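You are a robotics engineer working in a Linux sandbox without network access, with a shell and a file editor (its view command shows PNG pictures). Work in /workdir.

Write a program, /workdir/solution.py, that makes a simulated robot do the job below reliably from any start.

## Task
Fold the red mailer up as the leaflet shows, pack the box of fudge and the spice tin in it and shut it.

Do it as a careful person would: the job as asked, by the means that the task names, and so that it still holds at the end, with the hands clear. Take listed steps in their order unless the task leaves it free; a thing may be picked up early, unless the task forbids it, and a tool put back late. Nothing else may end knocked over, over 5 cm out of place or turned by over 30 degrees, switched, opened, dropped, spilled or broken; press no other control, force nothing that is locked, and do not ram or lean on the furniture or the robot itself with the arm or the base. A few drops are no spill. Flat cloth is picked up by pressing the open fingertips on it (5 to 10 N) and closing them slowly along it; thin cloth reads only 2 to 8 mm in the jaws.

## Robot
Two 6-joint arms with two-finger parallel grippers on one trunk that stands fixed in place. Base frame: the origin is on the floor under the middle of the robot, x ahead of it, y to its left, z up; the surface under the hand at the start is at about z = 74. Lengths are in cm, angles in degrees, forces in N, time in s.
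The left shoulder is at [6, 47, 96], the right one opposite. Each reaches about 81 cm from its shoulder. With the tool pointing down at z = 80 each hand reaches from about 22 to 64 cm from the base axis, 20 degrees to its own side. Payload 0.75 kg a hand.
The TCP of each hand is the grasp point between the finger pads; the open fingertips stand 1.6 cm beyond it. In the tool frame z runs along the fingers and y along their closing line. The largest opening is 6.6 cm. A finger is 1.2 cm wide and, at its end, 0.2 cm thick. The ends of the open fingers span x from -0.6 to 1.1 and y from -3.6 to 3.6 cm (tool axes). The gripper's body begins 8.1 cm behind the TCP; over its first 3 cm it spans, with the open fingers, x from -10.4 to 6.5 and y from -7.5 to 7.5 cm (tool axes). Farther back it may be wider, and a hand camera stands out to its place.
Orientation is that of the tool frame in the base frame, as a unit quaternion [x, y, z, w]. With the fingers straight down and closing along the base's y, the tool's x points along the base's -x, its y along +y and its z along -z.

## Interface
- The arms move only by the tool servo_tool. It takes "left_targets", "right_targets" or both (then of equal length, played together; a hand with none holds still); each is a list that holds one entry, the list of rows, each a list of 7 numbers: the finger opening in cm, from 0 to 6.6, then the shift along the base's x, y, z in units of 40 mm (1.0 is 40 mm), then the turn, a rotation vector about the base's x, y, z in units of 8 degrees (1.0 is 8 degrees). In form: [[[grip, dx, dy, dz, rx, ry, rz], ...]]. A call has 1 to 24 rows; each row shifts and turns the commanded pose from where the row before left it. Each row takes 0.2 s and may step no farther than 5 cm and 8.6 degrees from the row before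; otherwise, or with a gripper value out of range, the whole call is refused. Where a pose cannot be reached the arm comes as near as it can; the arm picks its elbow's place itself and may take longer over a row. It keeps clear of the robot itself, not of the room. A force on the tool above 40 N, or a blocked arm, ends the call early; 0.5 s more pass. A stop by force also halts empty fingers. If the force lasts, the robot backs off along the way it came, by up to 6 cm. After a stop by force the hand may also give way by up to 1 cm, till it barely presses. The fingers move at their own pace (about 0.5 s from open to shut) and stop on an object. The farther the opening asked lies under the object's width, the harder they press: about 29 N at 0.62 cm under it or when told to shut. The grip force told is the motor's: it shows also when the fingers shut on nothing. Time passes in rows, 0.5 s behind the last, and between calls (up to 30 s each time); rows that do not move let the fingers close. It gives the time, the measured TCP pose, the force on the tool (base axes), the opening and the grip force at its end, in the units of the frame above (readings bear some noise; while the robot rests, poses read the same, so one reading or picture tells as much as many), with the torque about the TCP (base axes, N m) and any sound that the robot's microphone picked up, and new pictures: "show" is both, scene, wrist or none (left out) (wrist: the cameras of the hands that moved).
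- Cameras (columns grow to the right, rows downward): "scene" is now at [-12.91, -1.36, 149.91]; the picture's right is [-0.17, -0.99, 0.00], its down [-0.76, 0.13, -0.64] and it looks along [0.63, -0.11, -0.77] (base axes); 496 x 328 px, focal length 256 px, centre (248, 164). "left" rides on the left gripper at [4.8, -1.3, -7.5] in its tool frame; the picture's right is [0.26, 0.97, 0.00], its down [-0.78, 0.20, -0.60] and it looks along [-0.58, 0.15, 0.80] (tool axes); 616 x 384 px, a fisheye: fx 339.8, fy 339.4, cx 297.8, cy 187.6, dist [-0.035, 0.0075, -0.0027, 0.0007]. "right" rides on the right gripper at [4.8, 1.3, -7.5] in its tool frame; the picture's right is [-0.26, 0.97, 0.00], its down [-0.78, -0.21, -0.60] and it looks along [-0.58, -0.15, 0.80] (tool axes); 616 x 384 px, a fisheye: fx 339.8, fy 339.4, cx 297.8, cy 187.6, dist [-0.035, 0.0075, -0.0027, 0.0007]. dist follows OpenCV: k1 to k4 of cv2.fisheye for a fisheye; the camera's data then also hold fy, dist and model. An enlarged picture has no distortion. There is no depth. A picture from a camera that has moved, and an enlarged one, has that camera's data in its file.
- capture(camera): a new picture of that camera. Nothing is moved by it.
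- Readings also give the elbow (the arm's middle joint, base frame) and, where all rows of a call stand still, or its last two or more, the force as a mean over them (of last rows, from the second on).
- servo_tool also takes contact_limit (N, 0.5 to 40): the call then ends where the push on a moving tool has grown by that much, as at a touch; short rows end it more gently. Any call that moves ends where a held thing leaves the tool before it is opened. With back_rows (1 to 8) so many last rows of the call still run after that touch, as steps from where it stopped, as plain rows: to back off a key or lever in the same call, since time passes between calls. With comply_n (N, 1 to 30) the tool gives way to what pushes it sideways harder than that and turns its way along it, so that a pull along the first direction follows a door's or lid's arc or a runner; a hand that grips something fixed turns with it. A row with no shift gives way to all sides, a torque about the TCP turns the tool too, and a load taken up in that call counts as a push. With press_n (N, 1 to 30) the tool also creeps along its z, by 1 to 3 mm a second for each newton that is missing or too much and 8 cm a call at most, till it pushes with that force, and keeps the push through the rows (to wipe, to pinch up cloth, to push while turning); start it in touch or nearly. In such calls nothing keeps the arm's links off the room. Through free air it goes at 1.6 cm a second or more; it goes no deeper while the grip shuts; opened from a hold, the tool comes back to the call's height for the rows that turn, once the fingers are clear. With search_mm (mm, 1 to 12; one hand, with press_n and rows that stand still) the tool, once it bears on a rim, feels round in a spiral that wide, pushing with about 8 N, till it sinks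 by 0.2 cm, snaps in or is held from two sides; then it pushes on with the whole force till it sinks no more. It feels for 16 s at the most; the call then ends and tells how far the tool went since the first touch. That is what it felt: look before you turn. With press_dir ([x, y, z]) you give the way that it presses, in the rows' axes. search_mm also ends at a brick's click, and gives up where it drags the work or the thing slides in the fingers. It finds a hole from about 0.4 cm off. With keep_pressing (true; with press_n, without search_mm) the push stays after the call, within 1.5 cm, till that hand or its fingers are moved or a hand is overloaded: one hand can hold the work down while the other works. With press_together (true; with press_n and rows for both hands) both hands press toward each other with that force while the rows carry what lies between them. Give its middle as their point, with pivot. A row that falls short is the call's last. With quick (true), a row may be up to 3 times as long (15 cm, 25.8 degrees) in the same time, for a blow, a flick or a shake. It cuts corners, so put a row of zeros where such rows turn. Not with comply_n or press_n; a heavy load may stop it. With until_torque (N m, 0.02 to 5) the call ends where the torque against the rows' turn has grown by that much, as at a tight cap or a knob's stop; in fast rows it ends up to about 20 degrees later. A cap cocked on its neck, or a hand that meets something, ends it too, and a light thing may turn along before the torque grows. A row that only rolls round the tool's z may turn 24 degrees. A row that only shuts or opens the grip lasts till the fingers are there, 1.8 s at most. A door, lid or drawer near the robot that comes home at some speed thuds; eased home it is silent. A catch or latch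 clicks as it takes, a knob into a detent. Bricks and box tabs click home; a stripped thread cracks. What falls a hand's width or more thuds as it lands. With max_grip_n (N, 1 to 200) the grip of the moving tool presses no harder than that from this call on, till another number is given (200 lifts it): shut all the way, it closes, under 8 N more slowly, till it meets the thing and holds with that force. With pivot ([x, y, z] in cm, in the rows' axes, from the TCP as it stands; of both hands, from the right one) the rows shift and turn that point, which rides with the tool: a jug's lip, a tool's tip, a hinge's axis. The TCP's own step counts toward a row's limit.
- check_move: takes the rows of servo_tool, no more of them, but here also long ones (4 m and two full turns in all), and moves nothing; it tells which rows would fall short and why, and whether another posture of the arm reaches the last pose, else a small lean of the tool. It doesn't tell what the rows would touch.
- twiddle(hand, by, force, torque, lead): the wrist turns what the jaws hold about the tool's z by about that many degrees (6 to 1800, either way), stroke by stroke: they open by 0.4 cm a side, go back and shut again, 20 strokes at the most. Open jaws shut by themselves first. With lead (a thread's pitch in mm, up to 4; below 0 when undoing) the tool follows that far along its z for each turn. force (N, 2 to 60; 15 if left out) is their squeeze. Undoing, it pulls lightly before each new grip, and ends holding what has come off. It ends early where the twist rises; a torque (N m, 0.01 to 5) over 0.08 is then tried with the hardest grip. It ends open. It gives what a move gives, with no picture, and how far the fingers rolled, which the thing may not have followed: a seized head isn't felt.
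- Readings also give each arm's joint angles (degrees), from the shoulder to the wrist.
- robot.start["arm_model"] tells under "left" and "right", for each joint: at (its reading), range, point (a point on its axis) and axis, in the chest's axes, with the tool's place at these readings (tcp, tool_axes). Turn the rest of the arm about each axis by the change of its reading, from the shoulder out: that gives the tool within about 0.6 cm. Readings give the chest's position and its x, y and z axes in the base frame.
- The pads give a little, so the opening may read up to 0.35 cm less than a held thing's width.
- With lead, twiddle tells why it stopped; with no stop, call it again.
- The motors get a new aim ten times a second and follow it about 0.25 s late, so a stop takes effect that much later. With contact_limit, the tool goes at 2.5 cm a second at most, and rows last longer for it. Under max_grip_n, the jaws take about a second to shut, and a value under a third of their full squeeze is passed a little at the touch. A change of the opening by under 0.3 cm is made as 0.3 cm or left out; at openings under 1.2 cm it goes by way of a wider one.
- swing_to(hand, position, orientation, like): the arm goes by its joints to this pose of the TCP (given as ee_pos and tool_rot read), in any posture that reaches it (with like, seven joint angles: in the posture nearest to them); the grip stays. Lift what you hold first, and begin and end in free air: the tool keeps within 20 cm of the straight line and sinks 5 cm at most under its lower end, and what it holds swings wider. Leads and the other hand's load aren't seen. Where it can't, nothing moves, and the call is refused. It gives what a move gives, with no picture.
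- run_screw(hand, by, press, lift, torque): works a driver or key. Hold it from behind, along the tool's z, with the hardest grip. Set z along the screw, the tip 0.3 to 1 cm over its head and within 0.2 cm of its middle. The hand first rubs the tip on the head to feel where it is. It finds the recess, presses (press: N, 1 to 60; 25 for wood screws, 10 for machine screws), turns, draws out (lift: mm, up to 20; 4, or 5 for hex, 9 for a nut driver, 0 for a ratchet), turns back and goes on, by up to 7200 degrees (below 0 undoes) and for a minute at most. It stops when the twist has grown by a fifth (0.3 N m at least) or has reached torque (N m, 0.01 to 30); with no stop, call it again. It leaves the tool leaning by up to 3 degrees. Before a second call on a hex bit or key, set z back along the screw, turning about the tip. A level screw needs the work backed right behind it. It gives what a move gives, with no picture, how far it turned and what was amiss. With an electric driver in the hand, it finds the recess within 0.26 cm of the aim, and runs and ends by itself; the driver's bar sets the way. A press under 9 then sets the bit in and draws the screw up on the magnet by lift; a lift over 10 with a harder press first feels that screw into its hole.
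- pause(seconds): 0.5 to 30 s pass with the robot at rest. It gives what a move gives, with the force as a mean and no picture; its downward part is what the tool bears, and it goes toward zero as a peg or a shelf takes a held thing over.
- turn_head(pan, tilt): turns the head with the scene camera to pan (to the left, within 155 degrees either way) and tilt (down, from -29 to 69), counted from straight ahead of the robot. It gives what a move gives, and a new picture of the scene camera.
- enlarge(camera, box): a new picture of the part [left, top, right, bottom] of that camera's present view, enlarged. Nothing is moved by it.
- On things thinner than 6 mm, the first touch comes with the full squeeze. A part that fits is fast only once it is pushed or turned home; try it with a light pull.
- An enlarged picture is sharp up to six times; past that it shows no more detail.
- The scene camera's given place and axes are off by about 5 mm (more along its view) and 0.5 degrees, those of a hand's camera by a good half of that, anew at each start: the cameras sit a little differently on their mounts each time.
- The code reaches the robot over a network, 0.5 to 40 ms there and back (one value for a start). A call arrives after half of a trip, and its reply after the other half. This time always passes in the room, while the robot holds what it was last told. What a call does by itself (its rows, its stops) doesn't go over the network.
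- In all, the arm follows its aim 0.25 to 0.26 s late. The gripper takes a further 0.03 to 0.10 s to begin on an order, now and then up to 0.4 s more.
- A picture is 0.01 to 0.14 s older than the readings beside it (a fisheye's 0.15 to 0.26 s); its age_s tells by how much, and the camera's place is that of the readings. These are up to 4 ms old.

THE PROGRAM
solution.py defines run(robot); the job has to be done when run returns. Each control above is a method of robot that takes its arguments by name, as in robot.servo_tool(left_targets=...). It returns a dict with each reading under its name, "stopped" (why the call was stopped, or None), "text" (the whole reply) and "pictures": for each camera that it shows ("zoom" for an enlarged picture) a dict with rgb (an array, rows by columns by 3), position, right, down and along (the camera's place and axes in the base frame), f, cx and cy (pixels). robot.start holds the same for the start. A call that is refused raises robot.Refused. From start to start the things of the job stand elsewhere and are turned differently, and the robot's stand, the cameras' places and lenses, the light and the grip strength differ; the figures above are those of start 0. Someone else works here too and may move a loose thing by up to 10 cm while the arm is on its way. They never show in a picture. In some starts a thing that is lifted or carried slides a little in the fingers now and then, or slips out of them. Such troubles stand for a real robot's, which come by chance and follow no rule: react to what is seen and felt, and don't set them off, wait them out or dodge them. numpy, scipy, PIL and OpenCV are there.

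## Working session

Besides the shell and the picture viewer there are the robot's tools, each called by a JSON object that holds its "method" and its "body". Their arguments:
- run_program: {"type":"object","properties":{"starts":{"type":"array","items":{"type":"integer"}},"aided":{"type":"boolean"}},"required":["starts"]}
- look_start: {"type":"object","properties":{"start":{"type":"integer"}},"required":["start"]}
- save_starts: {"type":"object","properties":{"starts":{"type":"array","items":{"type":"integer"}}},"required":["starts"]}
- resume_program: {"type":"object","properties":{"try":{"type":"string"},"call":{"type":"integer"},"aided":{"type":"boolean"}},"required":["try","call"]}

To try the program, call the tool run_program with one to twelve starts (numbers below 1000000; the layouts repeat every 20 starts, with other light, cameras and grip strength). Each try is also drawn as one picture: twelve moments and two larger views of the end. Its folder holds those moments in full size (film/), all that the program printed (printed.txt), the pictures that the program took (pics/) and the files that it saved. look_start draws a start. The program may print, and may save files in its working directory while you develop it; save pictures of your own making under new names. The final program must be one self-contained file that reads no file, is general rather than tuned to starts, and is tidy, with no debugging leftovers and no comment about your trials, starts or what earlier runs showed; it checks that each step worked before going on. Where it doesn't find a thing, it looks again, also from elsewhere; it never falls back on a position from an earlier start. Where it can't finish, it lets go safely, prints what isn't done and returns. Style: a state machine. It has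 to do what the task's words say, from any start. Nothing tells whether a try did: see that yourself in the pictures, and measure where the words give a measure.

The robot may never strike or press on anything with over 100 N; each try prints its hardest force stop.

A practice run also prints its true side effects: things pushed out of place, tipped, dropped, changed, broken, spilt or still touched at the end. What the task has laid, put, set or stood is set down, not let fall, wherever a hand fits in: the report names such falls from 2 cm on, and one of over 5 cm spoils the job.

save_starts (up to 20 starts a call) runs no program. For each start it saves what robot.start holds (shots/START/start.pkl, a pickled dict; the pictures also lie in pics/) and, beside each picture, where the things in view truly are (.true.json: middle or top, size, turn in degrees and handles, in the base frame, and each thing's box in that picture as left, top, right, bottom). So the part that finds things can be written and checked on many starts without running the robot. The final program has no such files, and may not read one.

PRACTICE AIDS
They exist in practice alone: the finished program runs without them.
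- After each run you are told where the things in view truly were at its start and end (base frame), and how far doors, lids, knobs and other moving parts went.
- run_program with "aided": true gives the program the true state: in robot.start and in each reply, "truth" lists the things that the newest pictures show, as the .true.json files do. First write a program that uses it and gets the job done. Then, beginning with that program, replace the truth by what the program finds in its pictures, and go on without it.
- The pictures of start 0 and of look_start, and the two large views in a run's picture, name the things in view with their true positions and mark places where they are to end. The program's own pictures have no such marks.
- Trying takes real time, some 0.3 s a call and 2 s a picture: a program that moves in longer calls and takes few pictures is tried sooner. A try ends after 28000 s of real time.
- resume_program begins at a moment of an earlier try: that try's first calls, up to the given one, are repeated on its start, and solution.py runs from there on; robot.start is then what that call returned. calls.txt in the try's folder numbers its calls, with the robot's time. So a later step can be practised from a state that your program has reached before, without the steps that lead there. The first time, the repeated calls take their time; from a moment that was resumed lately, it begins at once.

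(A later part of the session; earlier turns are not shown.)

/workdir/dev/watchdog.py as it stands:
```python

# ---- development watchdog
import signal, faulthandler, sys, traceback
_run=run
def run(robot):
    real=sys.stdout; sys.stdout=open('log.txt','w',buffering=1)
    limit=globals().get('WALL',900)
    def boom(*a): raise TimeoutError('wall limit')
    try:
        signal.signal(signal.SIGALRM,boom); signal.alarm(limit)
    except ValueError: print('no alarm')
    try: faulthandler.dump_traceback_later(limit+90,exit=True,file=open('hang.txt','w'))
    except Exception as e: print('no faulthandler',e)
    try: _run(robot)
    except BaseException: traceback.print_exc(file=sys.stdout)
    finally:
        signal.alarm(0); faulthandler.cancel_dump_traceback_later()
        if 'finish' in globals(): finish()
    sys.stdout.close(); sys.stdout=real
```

```bash
cd /workdir && ls && ls src dev runs && wc -l src/*.py dev/*.py && cat dev/build.sh && cat dev/fake.py
```

```text
__pycache__
dev
geo0.py
pics
runs
shots
solution.py
src
start0
dev:
aid.py
aid2.py
build.sh
cal1.py
cal2.py
cal3.py
cal4.py
e1.py
e10.py
e11.py
e12.py
e2.py
e3.py
e4.py
e5.py
e6.py
e7.py
e8.py
e9.py
fake.py
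fit1.py
fit2.py
fit3.py
gr.py
kin.py
lib0.py
model.py
mont.py
plat.pkl
rect.py
state
top.py
views.py
watchdog.py

runs:
002_start10
003_start17
004_start13
005_start18
006_start18
007_start18
008_start13
008_start18
008_start5
009_start18
009_start38
009_start53
010_start18
010_start38
010_start58
010_start78
011_start0
011_start14
011_start5
012_start0
012_start13
013_start13
014_start13
015_start0
015_start13

src:
a_core.py
b_arms.py
c_model.py
d_calib.py
e_eyes.py
h_moves.py
  215 src/a_core.py
  204 src/b_arms.py
  117 src/c_model.py
  189 src/d_calib.py
   61 src/e_eyes.py
  147 src/h_moves.py
   23 dev/aid.py
   42 dev/aid2.py
   48 dev/cal1.py
   46 dev/cal2.py
    9 dev/cal3.py
   11 dev/cal4.py
   28 dev/e1.py
   16 dev/e10.py
    6 dev/e11.py
   23 dev/e12.py
   24 dev/e2.py
   20 dev/e3.py
   22 dev/e4.py
   38 dev/e5.py
   31 dev/e6.py
   35 dev/e7.py
   29 dev/e8.py
   55 dev/e9.py
   35 dev/fake.py
    5 dev/fit1.py
   38 dev/fit2.py
   44 dev/fit3.py
   20 dev/gr.py
   34 dev/kin.py
   83 dev/lib0.py
   62 dev/model.py
   12 dev/mont.py
   20 dev/rect.py
   17 dev/top.py
   17 dev/views.py
   19 dev/watchdog.py
 1845 total
#!/bin/bash
cd /workdir; cat src/[a-y]_*.py dev/aid.py dev/aid2.py "$@" dev/watchdog.py > solution.py; python3 -m py_compile solution.py && echo built
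# kinematic stand-in for the robot, to catch reach and clearance errors offline
import sys
src=open('/workdir/solution.py').read().split('# ---- development watchdog')[0]
exec(src)
class Fake:
    def __init__(s,num):
        s.start=pickle.load(open(f'/workdir/shots/{num}/start.pkl','rb')); s.t=0; s.r={k:v for k,v in s.start.items() if k!='pictures'}; s.n=0; s.trace=[]
        s.pose={h:(np.array(s.r[h+'_ee_pos']),Rotation.from_quat(s.r[h+'_tool_rot']).as_matrix()) for h in HANDS}
        s.mingap=9; s.minplat=9
    def reply(s):
        for h in HANDS: s.r[h+'_ee_pos']=list(s.pose[h][0]); s.r[h+'_tool_rot']=list(Rotation.from_matrix(s.pose[h][1]).as_quat())
        s.n+=1; return {**s.r,'t':round(s.t,1),'stopped':None,'text':''}
    def servo_tool(s,left_targets=None,right_targets=None,**kw):
        T={'left':left_targets,'right':right_targets}; n=len((left_targets or right_targets)[0]); assert n<=24
        for k in range(n):
            for h in HANDS:
                if T[h]:
                    r=np.array(T[h][0][k]); assert np.linalg.norm(r[1:4])*4<5 and np.linalg.norm(r[4:])*8<8.6 and 0<=r[0]<=6.6,r
                    s.pose[h]=(s.pose[h][0]+4*r[1:4],from_rotvec(8*r[4:])@s.pose[h][1]); s.r[h+'_grip_width']=r[0]
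                    if kw.get('press_n') and k==0: s.pose[h]=(s.pose[h][0]+0.5*np.array(kw['press_dir']),s.pose[h][1])
            P=[(*s.pose[h],s.r[h+'_grip_width']) for h in HANDS]; s.mingap=min(s.mingap,hands_gap(*P)); s.minplat=min(s.minplat,*map(platform_gap,P))
        s.t+=0.2*n+0.5; return s.reply()
    def pause(s,seconds): s.t+=seconds; return s.reply()
STICTION[:]=0
sag=lambda h,q: np.zeros(6)
NUM=int(sys.argv[1]); fake=Fake(NUM)
def begin(robot):
    rig=Rig(robot); J=Moves(rig); T=json.load(open(f'/workdir/shots/{NUM}/pics/000_scene.true.json')); T=T if isinstance(T,list) else T['things']
    J.mailer=true_mailer({'truth':T}) if len(sys.argv)<3 else Mailer(*WORK_PLACE); J.T=truth({'truth':T}); return rig,J
def fnote(self,tag=''):
    print(tag,'t',round(fake.t,1),'calls',fake.n,'gap',round(fake.mingap,1),'plat',round(fake.minplat,1),[self.rig[h].q.round(0) for h in HANDS]); fake.mingap=fake.minplat=9
    if tag=='slid': self.mailer=Mailer(*WORK_PLACE)
    return self.mailer
Moves.note=Moves.look=fnote
run(fake)
```

```bash
cd /workdir && cat src/a_core.py src/b_arms.py
```

```text
from functools import lru_cache

import cv2
import numpy as np
from scipy.spatial.transform import Rotation

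# --------------------------------------------------------------------------
# Geometry (cm and degrees throughout)
# --------------------------------------------------------------------------
TABLE = 74.0
UP = np.array([0.0, 0.0, 1.0])
HANDS = ("left", "right")


class Trouble(Exception):
    """A step did not go as planned."""


def unit(v):
    v = np.asarray(v, float)
    return v / np.linalg.norm(v)


def sind(a):
    return np.sin(np.radians(a))


def cosd(a):
    return np.cos(np.radians(a))


def wrap(a, period=360.0):
    return (a + period / 2) % period - period / 2


def rot_x(a):
    c, s = cosd(a), sind(a)
    return np.array([[1, 0, 0], [0, c, -s], [0, s, c]])


def rot_y(a):
    c, s = cosd(a), sind(a)
    return np.array([[c, 0, s], [0, 1, 0], [-s, 0, c]])


def rot_z(a):
    c, s = cosd(a), sind(a)
    return np.array([[c, -s, 0], [s, c, 0], [0, 0, 1]])


def from_rotvec(w):
    return cv2.Rodrigues(np.radians(np.asarray(w, float)))[0]


def to_rotvec(R):
    return np.degrees(Rotation.from_matrix(R).as_rotvec())


def robust_fit(misfit, x, doubt, widths):
    """Gauss-Newton steps on misfit(x), with x near zero by `doubt` and misfits beyond `widths` counting less.

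    Returns x, its weight matrix and the misfits.
    """
    doubt = np.asarray(doubt, float)
    for width in widths:
        r = misfit(x)
        J = np.column_stack([(misfit(x + 1e-3 * d) - r) / 1e-3 for d in np.diag(doubt)])
        step = np.zeros(len(x))
        for _ in range(6):
            weight = 1 / (1 + ((r + J @ step) / width) ** 2)
            H = J.T @ (weight[:, None] * J) + np.eye(len(x))
            step = -np.linalg.solve(H, J.T @ (weight * r) + x / doubt)
        x = x + step * doubt
    return x, H / np.outer(doubt, doubt), misfit(x)


def tool_frame(z, y):
    """Tool axes with the fingers along z and closing as nearly along y as can be."""
    z = unit(z)
    y = unit(np.asarray(y, float) - z * (z @ y))
    return np.column_stack([np.cross(y, z), y, z])


def steps_between(a, b, step, turn):
    need = max(np.linalg.norm(b[0] - a[0]) / step, np.linalg.norm(to_rotvec(b[1] @ a[1].T)) / turn)
    return max(1, int(np.ceil(need - 1e-6)))


def through(poses, step=1.0, turn=6.0):
    """Poses (p, R, opening) on straight lines through some poses, the first left out."""
    way = []
    for a, b in zip(poses, poses[1:]):
        n, w = steps_between(a, b, step, turn), to_rotvec(b[1] @ a[1].T)
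        way += [(a[0] + (b[0] - a[0]) * f, from_rotvec(w * f) @ a[1], a[2] + (b[2] - a[2]) * f) for f in np.arange(1, n + 1) / n]
    return way


def moved(pose, shift, opening=None):
    return pose[0] + shift, pose[1], pose[2] if opening is None else opening


# --------------------------------------------------------------------------
# Arm kinematics
# --------------------------------------------------------------------------
MIRROR = {"left": -1.0, "right": 1.0}
SHOULDER = {"left": np.array([6.0, 47.0, 96.0]), "right": np.array([6.0, -47.0, 96.0])}
UPPER_ARM = np.array([6.0, 0.0, 30.0])
FOREARM = 30.0
WRIST_TO_TCP = 20.0
FLANGE = np.array([[0.0, 0, 1], [0, 1, 0], [-1, 0, 0]])
JOINT_RANGE = np.array([[-170, 170], [-100, 66], [16, 172], [-168, 168], [9, 121], [-168, 168]], float)


def arm_chain(hand, q):
    """TCP, tool axes, joint axes and a point on each joint axis."""
    s = MIRROR[hand]
    waist = rot_z(s * q[0])
    upper = waist @ rot_y(q[1])
    fore = upper @ rot_y(q[2] - 90)
    rolled = fore @ rot_x(s * q[3])
    bent = rolled @ rot_y(q[4])
    elbow = SHOULDER[hand] + upper @ UPPER_ARM
    wrist = elbow + FOREARM * fore[:, 0]
    axes = np.array([s * UP, waist[:, 1], waist[:, 1], s * fore[:, 0], rolled[:, 1], s * bent[:, 0]])
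    points = np.array([SHOULDER[hand], SHOULDER[hand], elbow, wrist, wrist, wrist])
    return wrist + WRIST_TO_TCP * bent[:, 0], bent @ rot_x(s * q[5]) @ FLANGE, axes, points


def forward(hand, q):
    return arm_chain(hand, q)[:2]


def inverse(hand, p, R):
    """Joint angles for a pose (elbow up, wrist bent forward), or None if it is too far."""
    s = MIRROR[hand]
    w = p - WRIST_TO_TCP * R[:, 2] - SHOULDER[hand]
    a, d = np.linalg.norm(UPPER_ARM), np.linalg.norm(w)
    if not 10.0 < d < a + FOREARM - 0.01:
        return None
    waist = np.degrees(np.arctan2(w[1], w[0]))
    rise = np.degrees(np.arcsin(w[2] / d))
    upper = rise + np.degrees(np.arccos((a * a + d * d - FOREARM**2) / (2 * a * d)))
    fore = rise - np.degrees(np.arccos((FOREARM**2 + d * d - a * a) / (2 * FOREARM * d)))
    shoulder = np.degrees(np.arctan2(UPPER_ARM[2], UPPER_ARM[0])) - upper
    W = (rot_z(waist) @ rot_y(-fore)).T @ R @ FLANGE.T
    wrist = np.degrees([np.arctan2(W[1, 0], -W[2, 0]), np.arccos(np.clip(W[0, 0], -1, 1)), np.arctan2(W[0, 1], W[0, 2])])
    return np.array([s * waist, shoulder, 90 - fore - shoulder, s * wrist[0], wrist[1], s * wrist[2]])


def joint_margin(q):
    """Degrees left to the nearest end of the joints' working ranges."""
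    return -99.0 if q is None else float(min((q - JOINT_RANGE[:, 0]).min(), (JOINT_RANGE[:, 1] - q).min()))


# --------------------------------------------------------------------------
# The shape of a hand, for keeping clear
# --------------------------------------------------------------------------
OPEN, SHUT = 6.6, 0.0
TIP = np.array([0.25, 0.0, 1.6])
PLATFORM_EDGE, PLATFORM_TOP = 17.0, 83.3


def hand_boxes(opening):
    """(low corner, high corner) of the boxes that make up a hand, in tool axes."""
    boxes = [((-2.3, -7.5, -10.2), (2.3, 7.5, -7.6)), ((-12.0, -2.4, -13.5), (-2.3, 2.4, -8.6)),
             ((2.3, -2.6, -10.0), (6.5, 2.6, -7.0)), ((-3.0, -3.0, -23.0), (3.0, 3.0, -10.2))]
    for low, high, half, thick in ((0.4, 1.6, 0.8, 0.45), (-1.4, 0.4, 1.3, 1.05), (-3.2, -1.4, 1.9, 1.7), (-7.6, -3.2, 2.6, 2.3)):
        boxes.append(((0.25 - half, opening / 2, low), (0.25 + half, opening / 2 + thick, high)))
        boxes.append(((0.25 - half, -opening / 2 - thick, low), (0.25 + half, -opening / 2, high)))
    return np.array(boxes)


@lru_cache(maxsize=None)
def hand_points(opening):
    """Points along the edges of a hand's boxes."""
    points = []
    for low, high in hand_boxes(opening):
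        grid = np.stack(np.meshgrid(*[np.linspace(a, b, 2 + int((b - a) / 2.2)) for a, b in zip(low, high)]), -1).reshape(-1, 3)
        points.append(grid[((grid == low) | (grid == high)).sum(1) >= 2])
    return np.concatenate(points)


def hand_cloud(pose):
    return pose[0] + hand_points(round(float(pose[2]), 1)) @ pose[1].T


def distance_to_hand(points, pose):
    """Distance of the nearest of some points from a hand at (p, R, opening); below 0 inside it."""
    boxes = hand_boxes(pose[2])
    local = ((points - pose[0]) @ pose[1])[:, None]
    gap = np.maximum(boxes[:, 0] - local, local - boxes[:, 1])
    return float((np.linalg.norm(np.maximum(gap, 0), axis=-1) + np.minimum(gap.max(-1), 0)).min())


def hands_gap(a, b):
    return min(distance_to_hand(hand_cloud(a), b), distance_to_hand(hand_cloud(b), a))


def platform_gap(pose):
    cloud = hand_cloud(pose)
    return float(np.maximum(cloud[:, 0] - PLATFORM_EDGE, cloud[:, 2] - PLATFORM_TOP).min())


def hand_frame(lean, closing, camera):
    """Tool axes for a hand that leans by the level vector `lean` (degrees), its fisheye on the side `camera`."""
    angle = np.linalg.norm(lean)
    R = tool_frame(-UP * cosd(angle) - np.asarray(lean) / max(angle, 1e-9) * sind(angle), closing)
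    return R if R[:, 0] @ camera > 0 else R @ rot_z(180)


def tips_at(point, R, opening=SHUT, finger=None):
    """The pose with the fingertips' middle at a point, or the pad's tip of the finger on the side `finger`."""
    tip = TIP if finger is None else TIP + [0, np.sign(R[:, 1] @ finger) * opening / 2, 0]
    return point - R @ tip, R, opening


# --------------------------------------------------------------------------
# Moving the soft arms precisely
# --------------------------------------------------------------------------
STICTION = np.array([0.15, 0.96, 0.40, 0.22, 0.27, 0.21])
CREEP = np.array([0.1, 0.04, 0.14, 0.25, 0.4, 0.5])
ROW_SHIFT, ROW_TURN = 4.9, 8.4
BODY_MARGIN = 1.0


def sag(hand, q):
    """How far gravity draws each joint from its aim."""
    _, R, axes, points = arm_chain(hand, q)
    lever = np.cross(-UP, axes)
    upper, fore, tool = lever @ (points[2] - points[1]) / 30, lever @ (points[3] - points[2]) / 30, lever @ R[:, 2]
    return np.array([0, 0.67 * upper[1] + 0.98 * fore[1], 0.35 * fore[2], 0.43 * tool[3], 0.47 * tool[4], 0])


class Arm:
    """One arm: what it was told, where it is, and what its readings are off by."""

    def __init__(self, hand, reading):
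        self.hand = hand
        self.zero, self.base, self.tool, self.mount = np.zeros(6), np.zeros(3), np.zeros(3), np.zeros(6)
        self.lag = np.zeros(6)
        self.sent = (np.array(reading[hand + "_ee_pos"]), Rotation.from_quat(reading[hand + "_tool_rot"]).as_matrix())
        self.time = reading["t"]
        self.read(reading)
        self.grip = min(OPEN, self.width)
        self.goal = self.q.copy()
        self.learn()

    def read(self, reading):
        self.read_pose = (np.array(reading[self.hand + "_ee_pos"]),
                          Rotation.from_quat(reading[self.hand + "_tool_rot"]).as_matrix())
        q = inverse(self.hand, *self.read_pose)
        self.q = np.delete(reading[self.hand + "_joint angles"], 2) if q is None else q
        self.force = np.array(reading[self.hand + "_wrist_force"])
        self.width = reading[self.hand + "_grip_width"]

    def place(self, q):
        """Where the tool truly is when the joints read q."""
        p, R = forward(self.hand, q + self.zero)
        return p + self.base + R @ self.tool, R

    def joints(self, p, R):
        """What the joints read when the tool truly is at a pose, or None."""
        q = inverse(self.hand, p - self.base - R @ self.tool, R)
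        return None if q is None else q - self.zero

    def camera(self, picture, q):
        """A picture of this hand's camera, with the camera's true place."""
        local, (p, R) = shifted(in_axes(picture, *forward(self.hand, q)), self.mount), self.place(q)
        return in_axes(local, -R.T @ p, R.T)

    @property
    def pose(self):
        return *self.place(self.q), self.grip

    @property
    def tips(self):
        p, R, _ = self.pose
        return p + R @ TIP

    @property
    def target(self):
        """Where the tool was last meant to go."""
        return *self.place(self.goal), self.grip

    def learn(self):
        """With the hand in free air: note the offset between commands and the motors' aim."""
        p, R = forward(self.hand, self.q - self.lag - sag(self.hand, self.q))
        self.offset = (p - self.sent[0], self.sent[1].T @ R)

    def rest(self, until):
        """Standing joints creep toward their aim."""
        eased = self.lag * np.exp(-CREEP * max(0.0, until - self.time))
        self.goal = self.goal + eased - self.lag
        self.lag, self.time = eased, until

    def solve(self, p, R):
        q = self.joints(p, R)
        if joint_margin(q) < -2:
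            raise Trouble(f"the {self.hand} hand cannot reach {np.round(p, 1)}")
        return q

    def can_reach(self, poses, margin=2.0):
        """Whether the joints and the robot's own body let the hand get to all these poses."""
        for p, R, opening in poses:
            q = self.joints(p, R)
            if joint_margin(q) < margin or platform_gap((*forward(self.hand, q), opening)) < BODY_MARGIN:
                return False
        return True

    def joint_way(self, pose, step=4.0, turn=7.0):
        """Poses on the way there by the joints."""
        a, b = self.goal, self.solve(*pose[:2])
        probe = [self.place(a + (b - a) * k / 8) for k in range(9)]
        n = 8 * max(max(np.linalg.norm(y[0] - x[0]) / step, np.linalg.norm(to_rotvec(y[1] @ x[1].T)) / turn)
                    for x, y in zip(probe, probe[1:]))
        n = max(1, int(np.ceil(max(n, np.abs(b - a).max() / 12))))
        return [(*self.place(a + (b - a) * k / n), pose[2]) for k in range(1, n + 1)]

    def aims(self, poses):
        """Commanded poses that lead the joints by their friction; the first only takes up the slack."""
        joints = [self.solve(*pose[:2]) for pose in poses]
        out = []
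        for k, q in enumerate(joints):
            step = q - self.goal
            self.lag = np.where(np.abs(step) > 0.02, -np.sign(step) * STICTION, self.lag)
            for aim in ([self.goal, q] if k == 0 else [q]):
                p, R = forward(self.hand, aim - self.lag - sag(self.hand, aim))
                out.append((p - self.offset[0], R @ self.offset[1].T))
            self.goal = q
        return out


class Rig:
    """Both arms and the cameras."""

    def __init__(self, robot):
        self.robot = robot
        self.reply = robot.start
        self.arms = {hand: Arm(hand, robot.start) for hand in HANDS}

    def __getitem__(self, hand):
        return self.arms[hand]

    def call(self, tool, **arguments):
        self.reply = getattr(self.robot, tool)(**arguments)
        if "left_ee_pos" in self.reply:
            for arm in self.arms.values():
                arm.read(self.reply)
        return self.reply

    def check(self, ways):
        """Refuse ways that are out of reach or bring the hands into each other."""
        for hand, way in ways.items():
            for pose in way:
                self[hand].solve(*pose[:2])
        limit = min(0.2, hands_gap(self["left"].pose, self["right"].pose) - 0.2)
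        for k in range(max(map(len, ways.values()))):
            if hands_gap(*[ways[hand][k] if hand in ways else self[hand].pose for hand in HANDS]) < limit:
                raise Trouble("the hands would meet")

    def follow(self, ways, free=False, settle=0, **options):
        """Lead the hands through lists of true poses (p, R, opening), one pose a row.

        free says that the hands end in free air. Returns why the motion was stopped, or None.
        """
        count = max(map(len, ways.values()))
        ways = {hand: list(way) + [way[-1]] * (count - len(way) + settle) for hand, way in ways.items()}
        self.check(ways)
        aims, grips, rows = {}, {}, {hand: [] for hand in ways}
        for hand, way in ways.items():
            self[hand].rest(self.reply["t"])
            aims[hand], grips[hand] = self[hand].aims(way), [self[hand].grip] + [pose[2] for pose in way]
        for k in range(count + settle + 1):
            parts = max(steps_between(self[h].sent, aims[h][k], ROW_SHIFT, ROW_TURN) for h in ways)
            for hand in ways:
                arm, (p, R) = self[hand], aims[hand][k]
                row = [grips[hand][k], *((p - arm.sent[0]) / 4 / parts), *(to_rotvec(R @ arm.sent[1].T) / 8 / parts)]
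                rows[hand] += [[float(x) for x in row]] * parts
                arm.sent, arm.grip = (p, R), grips[hand][k]
        total, show = len(rows[hand]), options.pop("show", None)
        size = int(np.ceil(total / np.ceil(total / 24)))
        for first in range(0, total, size):
            batch = {hand + "_targets": [rows[hand][first:first + size]] for hand in ways}
            if show and first + size >= total:
                batch["show"] = show
            reply = self.call("servo_tool", **batch, **options)
            short = "out of reach" in reply["text"]
            if reply["stopped"] or short:
                for arm in self.arms.values():
                    arm.goal, arm.lag = arm.q.copy(), np.zeros(6)
                    arm.learn()
                if short or "contact_limit" not in options:
                    raise Trouble("a move fell short" if short else reply["stopped"])
                break
        for hand in ways:
            arm = self[hand]
            arm.time = self.reply["t"]
            if free or options.get("press_n"):
                arm.goal = arm.q.copy()
                arm.learn()
        return self.reply["stopped"]

    def line(self, hand, *poses, step=1.0, turn=6.0, **options):
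        """Straight lines from pose to pose."""
        return self.follow({hand: through([self[hand].target, *poses], step, turn)}, **options)

    def travel(self, goals, **options):
        """Through free air by the joints."""
        return self.follow({hand: self[hand].joint_way(pose) for hand, pose in goals.items()}, free=True, **options)

    def press(self, hand, force, direction=-UP, rows=6, **options):
        """Creep along a direction until the hand pushes with this force."""
        arm = self[hand]
        self.call("servo_tool", **{hand + "_targets": [[[float(arm.grip)] + [0.0] * 6] * rows]},
                  press_n=force, press_dir=[float(x) for x in direction], **options)
        arm.goal, arm.time = arm.q.copy(), self.reply["t"]
        arm.learn()
        return self.reply["stopped"]
```

```bash
cd /workdir && cat src/c_model.py src/d_calib.py src/e_eyes.py
```

```text
# --------------------------------------------------------------------------
# The mailer: panels of the blank in its own axes (u across, v toward the lid)
# --------------------------------------------------------------------------
CARD = 0.28
SIDES = {"L": -1.0, "R": 1.0}


def build_panels():
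    """name: (parent, point on the crease, crease axis, outline)."""

    def both(half):
        return half + [(-u, v) for u, v in half[::-1]]

    panels = {
        "base": (None, None, None, both([(8.83, -5.4), (8.83, 5.4)])),
        "front": ("base", (0, -5.4), (-1, 0), both([(0.4, -10.85), (0.85, -11.2), (1.1, -11.9), (8.48, -11.9), (8.48, -5.4)])),
        "back": ("base", (0, 5.4), (1, 0), both([(8.48, 5.4), (8.48, 11.9)])),
        "lid": ("back", (0, 11.9), (1, 0), both([(7.75, 11.9), (7.75, 22.38)])),
        "flap": ("lid", (0, 22.38), (1, 0),
                 both([(7.25, 22.38), (7.25, 26.1), (7.05, 27.0), (6.6, 27.65), (5.95, 28.1), (5.1, 28.28)])),
    }
    ear = [(8.48, 5.75), (13.1, 5.75), (13.45, 6.1), (13.45, 10.1), (11.0, 11.55), (8.48, 11.65)]
    wing = [(7.75, 12.2), (8.6, 12.35), (9.7, 12.85), (11.0, 13.85), (12.2, 15.1), (13.3, 16.55), (13.3, 19.8), (7.75, 21.75)]
    for side, s in SIDES.items():
        for name, parent, outline in (
            ("back ear", "back", ear),
            ("front ear", "front", [(u, -v) for u, v in ear]),
            ("outer", "base", [(8.83, -5.52), (15.33, -5.52), (15.33, 5.52), (8.83, 5.52)]),
            ("top", "outer " + side, [(15.33, -5.12), (16.02, -5.12), (16.02, 5.12), (15.33, 5.12)]),
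            ("inner", "top " + side, [(16.02, -5.12), (22.28, -4.85), (22.28, 4.85), (16.02, 5.12)]),
            ("wing", "lid", wing),
        ):
            panels[f"{name} {side}"] = (parent, (s * outline[0][0], 0), (0, -s), [(s * u, v) for u, v in outline])
    return panels


PANELS = build_panels()


def outline_edges(outline):
    """(start, end, outward normal) of each edge of an outline."""
    outline = np.array(outline, float)
    turn = np.sign(cv2.contourArea(outline.astype("f4"), True))
    return [(a, b, turn * unit([b[1] - a[1], a[0] - b[0]])) for a, b in zip(outline, np.roll(outline, -1, 0))]


def edge_samples(step=0.45):
    """Panel number, place and outward normal of points along all panels' edges, the tabs left out."""
    rows = [(k, *(a + (b - a) * f), 0.0, *normal, 0.0)
            for k, panel in enumerate(PANELS.values()) for a, b, normal in outline_edges(panel[3])
            for count in [max(1, int(np.linalg.norm(b - a) / step))] for f in (np.arange(count) + 0.5) / count]
    rows = np.array([row for row in rows if not (abs(row[1]) > 22 and 1.5 < abs(row[2]) < 4.2)])
    return rows[:, 0].astype(int), rows[:, 1:4], rows[:, 4:]


EDGE_PANEL, EDGE_POINT, EDGE_NORMAL = edge_samples()
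PANEL_BOUNDS = [np.array([(*normal, -normal @ a) for a, _, normal in outline_edges(cv2.convexHull(np.array(panel[3], "f4"))[:, 0])])
                for panel in PANELS.values()]


class Mailer:
    """Where the mailer lies and how far each crease is folded."""

    def __init__(self, x, y, yaw, angles=None):
        self.x, self.y, self.yaw = x, y, yaw
        self.angles = dict.fromkeys(PANELS, 0.0) | (angles or {})

    @property
    def axes(self):
        return rot_z(self.yaw)

    def at(self, u, v, height=0.0):
        return np.array([self.x, self.y, TABLE]) + self.axes @ [u, v, height]

    def changed(self, shift=(0.0, 0.0, 0.0), angles=None):
        return Mailer(self.x + shift[0], self.y + shift[1], self.yaw + shift[2], self.angles | (angles or {}))

    def panel_poses(self):
        """For each panel, (R, t) that take its flat mid-plane points to the base frame."""
        poses = {}
        for name, (parent, point, axis, _) in PANELS.items():
            if parent is None:
                poses[name] = (self.axes, self.at(0, 0, CARD / 2))
            elif self.angles[name] == 0:
                poses[name] = poses[parent]
            else:
                R, t = poses[parent]
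                fold, crease = from_rotvec(self.angles[name] * np.array([*axis, 0.0])), np.array([*point, 0.0])
                poses[name] = (R @ fold, t + R @ (crease - fold @ crease))
        return poses

    def edges(self, eye, which=slice(None)):
        """Points, tangents and outward normals of the panels' edges, on the faces turned to an eye."""
        R, t = (np.array(part)[EDGE_PANEL[which]] for part in zip(*self.panel_poses().values()))
        points, normals = np.einsum("nij,nj->ni", R, EDGE_POINT[which]) + t, np.einsum("nij,nj->ni", R, EDGE_NORMAL[which])
        face = R[:, :, 2] * np.sign(((eye - points) * R[:, :, 2]).sum(1, keepdims=True))
        return points + face * CARD / 2, np.cross(face, normals), normals

    def ray_hits(self, eye, points):
        """For each panel and ray from an eye through a point: where they meet (1 is at the point), or infinity."""
        hits = []
        for (R, t), bounds in zip(self.panel_poses().values(), PANEL_BOUNDS):
            origin, rays = (eye - t) @ R, (points - eye) @ R
            reach = (np.sign(origin[2]) * CARD / 2 - origin[2]) / (rays[:, 2] + 1e-12)
            inside = ((origin[:2] + reach[:, None] * rays[:, :2]) @ bounds[:, :2].T + bounds[:, 2]).max(1) <= 0
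            hits.append(np.where(inside & (reach > 0), reach, np.inf))
        return np.array(hits)

    def silhouette(self, eye):
        """Which edge points have no other panel just beyond them, as seen from an eye."""
        points, tangents, normals = self.edges(eye)
        across = np.cross(points - eye, tangents)
        across /= np.linalg.norm(across, axis=1, keepdims=True)
        slant = (across * normals).sum(1, keepdims=True)
        free = np.isinf(self.ray_hits(eye, points + 0.4 * np.sign(slant) * across)).all(0)
        return np.flatnonzero(free & (np.abs(slant[:, 0]) > 0.15))

# --------------------------------------------------------------------------
# Cameras and calibration against the flat blank
# --------------------------------------------------------------------------
def project(camera, points):
    """Pixel places of points."""
    d = np.asarray(points) - camera["position"]
    x, y, z = d @ camera["right"], d @ camera["down"], d @ camera["along"]
    if camera.get("model") == "fisheye":
        r = np.hypot(x, y) + 1e-9
        angle = np.arctan2(r, z)
        scale = angle * np.polyval([*camera["dist"][::-1], 1.0], angle * angle) / r
        return np.stack([camera["cx"] + camera["f"] * x * scale, camera["cy"] + camera["fy"] * y * scale], -1) - 0.5
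    z = np.maximum(z, 1e-3)
    return np.stack([camera["cx"] + camera["f"] * x / z, camera["cy"] + camera["f"] * y / z], -1) - 0.5


def shifted(camera, x):
    """The camera moved by x[:3] and turned about its own place by the rotation vector x[3:]."""
    R = from_rotvec(x[3:])
    return {**camera, "position": np.asarray(camera["position"]) + x[:3],
            **{axis: R @ np.asarray(camera[axis]) for axis in ("right", "down", "along")}}


def in_axes(camera, p, R):
    """The camera as given in the axes R that stand at p."""
    return {**camera, "position": R.T @ (camera["position"] - p), **{axis: R.T @ camera[axis] for axis in ("right", "down", "along")}}


def sample(image, xy):
    return cv2.remap(image, xy[..., 0].astype("f4"), xy[..., 1].astype("f4"), cv2.INTER_LINEAR,
                     borderMode=cv2.BORDER_CONSTANT, borderValue=np.nan)


def is_red(rgb):
    return (rgb[..., 0] - rgb[..., 1] > 0.22 * (rgb[..., 0] + rgb[..., 1] + 20)) & (rgb[..., 2] > 0.55 * rgb[..., 1])


def is_green(rgb):
    return (rgb[..., 1] > 1.06 * rgb[..., 0]) & (rgb[..., 1] > 0.92 * rgb[..., 2]) & (rgb[..., 1] > 45)


def is_hand(rgb):
    return (np.ptp(rgb, axis=-1) < 0.3 * rgb.max(-1) + 6) & (rgb.max(-1) < 125) & ~is_green(rgb)


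def is_backdrop(rgb):
    return (rgb[..., 0] - rgb[..., 1] < 0.08 * (rgb[..., 0] + rgb[..., 1] + 20)) & ~is_hand(rgb)


def redness(rgb):
    return ((rgb[..., :1] - rgb[..., 1:2]) / (rgb[..., :1] + rgb[..., 1:2] + 20)) * 150


def smoothed(picture):
    return {**picture, **{key: np.array(picture[key], float) for key in ("position", "right", "down", "along")},
            "image": cv2.GaussianBlur(picture["rgb"].astype("f4"), (0, 0), 0.7)}


def find_edges(camera, points, tangents, outward, reach, inside, outside, measure=None):
    """Search across some edges for a step from one kind of colour to another.

    Returns which of the points have one, where it lies in the picture, and the direction across it.
    """
    start = project(camera, points)
    along = project(camera, points + 0.02 * tangents) - start
    across = np.stack([along[:, 1], -along[:, 0]], 1) / (np.linalg.norm(along, axis=1, keepdims=True) + 1e-9)
    across *= np.sign(((project(camera, points + 0.02 * outward) - start) * across).sum(1, keepdims=True))
    steps = np.arange(-reach - 3, reach + 3.1, 0.5)
    colours = sample(camera["image"], start[:, None] + steps[None, :, None] * across[:, None])
    values = measure(colours) if measure else colours
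    k = np.arange(len(steps) - 12)
    score = np.nan_to_num(np.linalg.norm(values[:, k + 8] - values[:, k + 4], axis=-1))
    score *= inside(colours[:, k]) * outside(colours[:, k + 12]) * np.exp(-0.5 * (steps[k + 6] / (0.8 * reach)) ** 2)
    found = np.flatnonzero(score.max(1) > 6)
    best = score.argmax(1)[found]
    part = values[found[:, None], best[:, None] + np.arange(13)]
    rise = part[:, :1] - part[:, -1:]
    share = np.clip(((part - part[:, -1:]) * rise).sum(-1) / ((rise * rise).sum(-1) + 1e-9), 0, 1)
    return found, start[found] + (steps[best] + 0.5 * (np.nansum(share, 1) - 0.5))[:, None] * across[found], across[found]


def fit_to_edges(camera, rim, reaches, doubt, *colours):
    """The shift of a camera that lays a rim (points, tangents, outward) on its edges, and the fit's weight matrix."""
    x = np.zeros(6)
    for reach in reaches:
        found, edge, across = find_edges(shifted(camera, x), *rim, reach, *colours)
        if len(found) < 28:
            return None
        blur = max(0.5, reach / 10)
        x, weight, errors = robust_fit(lambda y: ((project(shifted(camera, y), rim[0][found]) - edge) * across).sum(1) / blur,
                                       x, doubt, (4, 2))
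    return (x, weight) if np.median(np.abs(errors)) < 1.4 else None


def finger_rim():
    """The edges of the open fingers' ends, in tool axes."""
    rim = []
    for s in (-1, 1):
        for start, way, outward, lengths in (
            ((-0.08, 3.3, 1.6), (1, 0, 0), (0, 0, 1), np.linspace(0.2, 0.85, 6)),
            ((-0.1, 3.3, 1.6), (-0.36, 0.1, -1), (-1, 0, 0), np.linspace(0.3, 4.5, 12)),
            ((0.86, 3.6, 1.6), (0.203, 0.43, -1), (1, 0, 0), np.linspace(0.4, 3.0, 8)),
        ):
            rim += [np.array([np.add(start, np.multiply(way, d)), way, outward]) * [1, s, 1] for d in lengths]
    return tuple(np.swapaxes(rim, 0, 1))


def find_mount(hand, views):
    """How a hand's camera sits on its mount, from the open fingers in its pictures."""
    fits = [fit_to_edges(in_axes(picture, *forward(hand, q)), finger_rim(), (24, 16, 10, 6, 4, 3),
                         [0.25] * 3 + [0.25] * 3, is_hand, lambda rgb: ~is_hand(rgb)) for q, picture in views]
    fits = [fit[0] for fit in fits if fit is not None]
    return np.median(fits, 0) if fits else np.zeros(6)


def fit_to_blank(camera, blank, reaches=(45, 40, 30, 20, 12, 8, 5, 4, 4), doubt=(3, 3, 3, 6, 6, 6)):
    rim = blank.edges(camera["position"], blank.silhouette(camera["position"]))
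    return fit_to_edges(camera, rim, reaches, doubt, is_red, is_green, redness)


def camera_change(camera, other):
    """The shift that takes one camera's place and axes to another's."""
    axes = [np.column_stack([c[axis] for axis in ("right", "down", "along")]) for c in (camera, other)]
    return np.r_[other["position"] - camera["position"], to_rotvec(axes[1] @ axes[0].T)]


def calibrate(rig, views, blank):
    """Find the arms' errors, the scene camera's error and the blank's place from (camera name, joints, picture) views.

    Returns the blank, the scene camera's shift and how many views of each camera agree with them.
    """
    fitted = []
    for name, q, picture in views:
        fit = fit_to_blank(picture, blank, *([(24, 16, 12, 8, 5, 4), [2.0] * 6] if name == "scene" else []))
        if fit is not None:
            spread = 2 * np.linalg.inv(fit[1]) + np.diag([0.03**2] * 3 + [0.1**2] * 3)
            fitted.append((name, q, picture, fit[0], np.linalg.cholesky(np.linalg.inv(spread)).T))
    mounts = {hand: find_mount(hand, [view[1:] for view in views if view[0] == hand]) for hand in HANDS}
    doubt = np.r_[np.tile([0.7, 0.7, 0.7, 2.5, 2.5, 3] + [0.3] * 3 + [0.15] * 3 + [0.15] * 3, 2), [0.5] * 6, 2.0, 2.0, 3.0]

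    def misfit(x):
        for hand, own in zip(HANDS, (x[:15], x[15:30])):
            rig[hand].zero, rig[hand].base, rig[hand].tool = own[:6], own[6:9], own[9:12]
            rig[hand].mount = mounts[hand] + np.r_[0, 0, 0, own[12:]]
        out, turn = [], rot_z(x[38])
        for name, q, picture, seen, weight in fitted:
            camera = shifted(picture, x[30:36]) if name == "scene" else rig[name].camera(picture, q)
            camera = in_axes(camera, blank.at(0, 0) + [x[36], x[37], 0] - turn @ blank.at(0, 0), turn)
            out.append(weight @ (camera_change(picture, camera) - seen))
        return np.concatenate(out)

    x, _, errors = robust_fit(misfit, np.zeros(39), doubt, (100, 10, 3))
    errors = np.abs(errors).reshape(-1, 6).max(1)
    good = {name: sum(f[0] == name and e < 6 for f, e in zip(fitted, errors)) for name in (*HANDS, "scene")}
    return blank.changed(x[36:]), x[30:36], good


def track(mailer, cameras, doubts, slack, loose):
    """Fit the mailer's silhouette to some pictures.

    doubts: how far each camera may be off; slack: how far the mailer may have moved (cm);
    loose: how far some creases may be off. Returns the mailer, each camera's shift and its count of fitting edge points.
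    """
    names, first = list(loose), 3 + len(loose)
    doubt = np.concatenate([[slack, slack, 5 * slack], list(loose.values()), *doubts])

    def state(y):
        return (mailer.changed(y[:3], {name: mailer.angles[name] + d for name, d in zip(names, y[3:])}),
                [shifted(camera, shift) for camera, shift in zip(cameras, y[first:].reshape(-1, 6))])

    def misfit(y):
        m, seen = state(y)
        return np.concatenate([((project(camera, m.edges(camera["position"], which)[0]) - edge) * across).sum(1) / blur
                               for camera, (which, edge, across) in zip(seen, matches)])

    x = np.zeros(len(doubt))
    for reach in [r for r in (2.4, 1.8, 1.3, 0.9, 0.6, 0.4, 0.25, 0.15, 0.15) if r <= max(0.6, 1.5 * slack)]:
        m, seen = state(x)
        matches, blur = [], max(1.0, 4 * reach)
        for camera in seen:
            which = m.silhouette(camera["position"])
            rim = m.edges(camera["position"], which)
            pixels = reach * camera["f"] / np.percentile(np.linalg.norm(rim[0] - camera["position"], axis=1), 25)
            found, edge, across = find_edges(camera, *rim, int(np.clip(pixels, 3, 45)), is_red, is_backdrop, redness)
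            matches.append((which[found], edge, across))
        x, _, errors = robust_fit(misfit, x, doubt, (1.5,))
    errors = np.split(np.abs(errors), np.cumsum([len(match[0]) for match in matches]))
    return state(x)[0], x[first:].reshape(-1, 6), [int((e < 1.5).sum()) for e in errors[:-1]]


class Eyes:
    """The cameras, with their errors taken out."""

    def __init__(self, rig):
        self.rig = rig
        self.head = smoothed(rig.reply["pictures"]["scene"])
        self.shift = np.zeros(6)

    def scene(self):
        self.head = smoothed(self.rig.call("capture", camera="scene")["pictures"]["scene"])
        return shifted(self.head, self.shift)

    def zoom(self, centre, radius):
        """An enlarged picture round a point."""
        camera, (rows, columns) = shifted(self.head, self.shift), self.head["rgb"].shape[:2]
        x, y = project(camera, centre)
        r = camera["f"] * radius / ((centre - camera["position"]) @ camera["along"])
        box = [max(0, x - 1.5 * r), max(0, y - r), min(columns, x + 1.5 * r), min(rows, y + r)]
        picture = self.rig.call("enlarge", camera="scene", box=[int(round(b)) for b in box])["pictures"]["zoom"]
        return shifted(smoothed(picture), self.shift)

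    def hand(self, hand):
        picture = smoothed(self.rig.call("capture", camera=hand)["pictures"][hand])
        return self.rig[hand].camera(picture, self.rig[hand].q)

    def calibrate(self, blank):
        """Look at the flat blank from several sides with both hands; returns where it lies."""
        rig, centre = self.rig, blank.at(0, 2)
        views = []
        for roll, inward, forward_, height in ((0, 0, 0, 90), (55, 0, 10, 86), (55, 25, -10, 88), (-35, 10, -15, 85), (-35, -15, 15, 89)):
            goals = {}
            for hand in HANDS:
                s = -MIRROR[hand]
                R = rot_x(-s * inward) @ rot_y(forward_) @ rot_z(-s * roll) @ tool_frame(-UP, [0, 1, 0])
                p = np.array([centre[0] - 1 - 3 * (roll < 0), centre[1] + s * (16 if roll > 0 else 12), height])
                for _ in range(30):
                    if rig[hand].can_reach([(p, R, OPEN)], 6):
                        break
                    p = p + unit((np.array([36, 26 * s, height]) - p))
                goals[hand] = (p, R, OPEN)
            rig.travel(goals, settle=2, show="wrist")
            views += [(hand, rig[hand].q.copy(), smoothed(rig.reply["pictures"][hand])) for hand in HANDS]
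        self.shift = np.zeros(6)
        views.append(("scene", None, self.zoom(blank.at(0, 7), 24)))
        blank, self.shift, good = calibrate(rig, views, blank)
        if min(good["left"], good["right"]) < 3 or not good["scene"]:
            raise Trouble("could not calibrate the cameras on the blank")
        return blank

    def follow_mailer(self, mailer, hands=(), slack=0.8, loose=None):
        """Where the mailer is now; each hand that looks also corrects its own place."""
        cameras = [self.zoom(mailer.at(0, 5, 2), 20)] + [self.hand(hand) for hand in hands]
        doubts = [[0.03] * 6] + [[0.2] * 3 + [0.15] * 3] * len(hands)
        mailer, shifts, counts = track(mailer, cameras, doubts, slack, loose or {})
        for hand, camera, shift in zip(hands, cameras[1:], shifts[1:]):
            arm = self.rig[hand]
            arm.base = arm.base + shift[:3] + np.cross(np.radians(shift[3:]), arm.tips - camera["position"])
        self.last = (shifts, counts)
        return mailer
```

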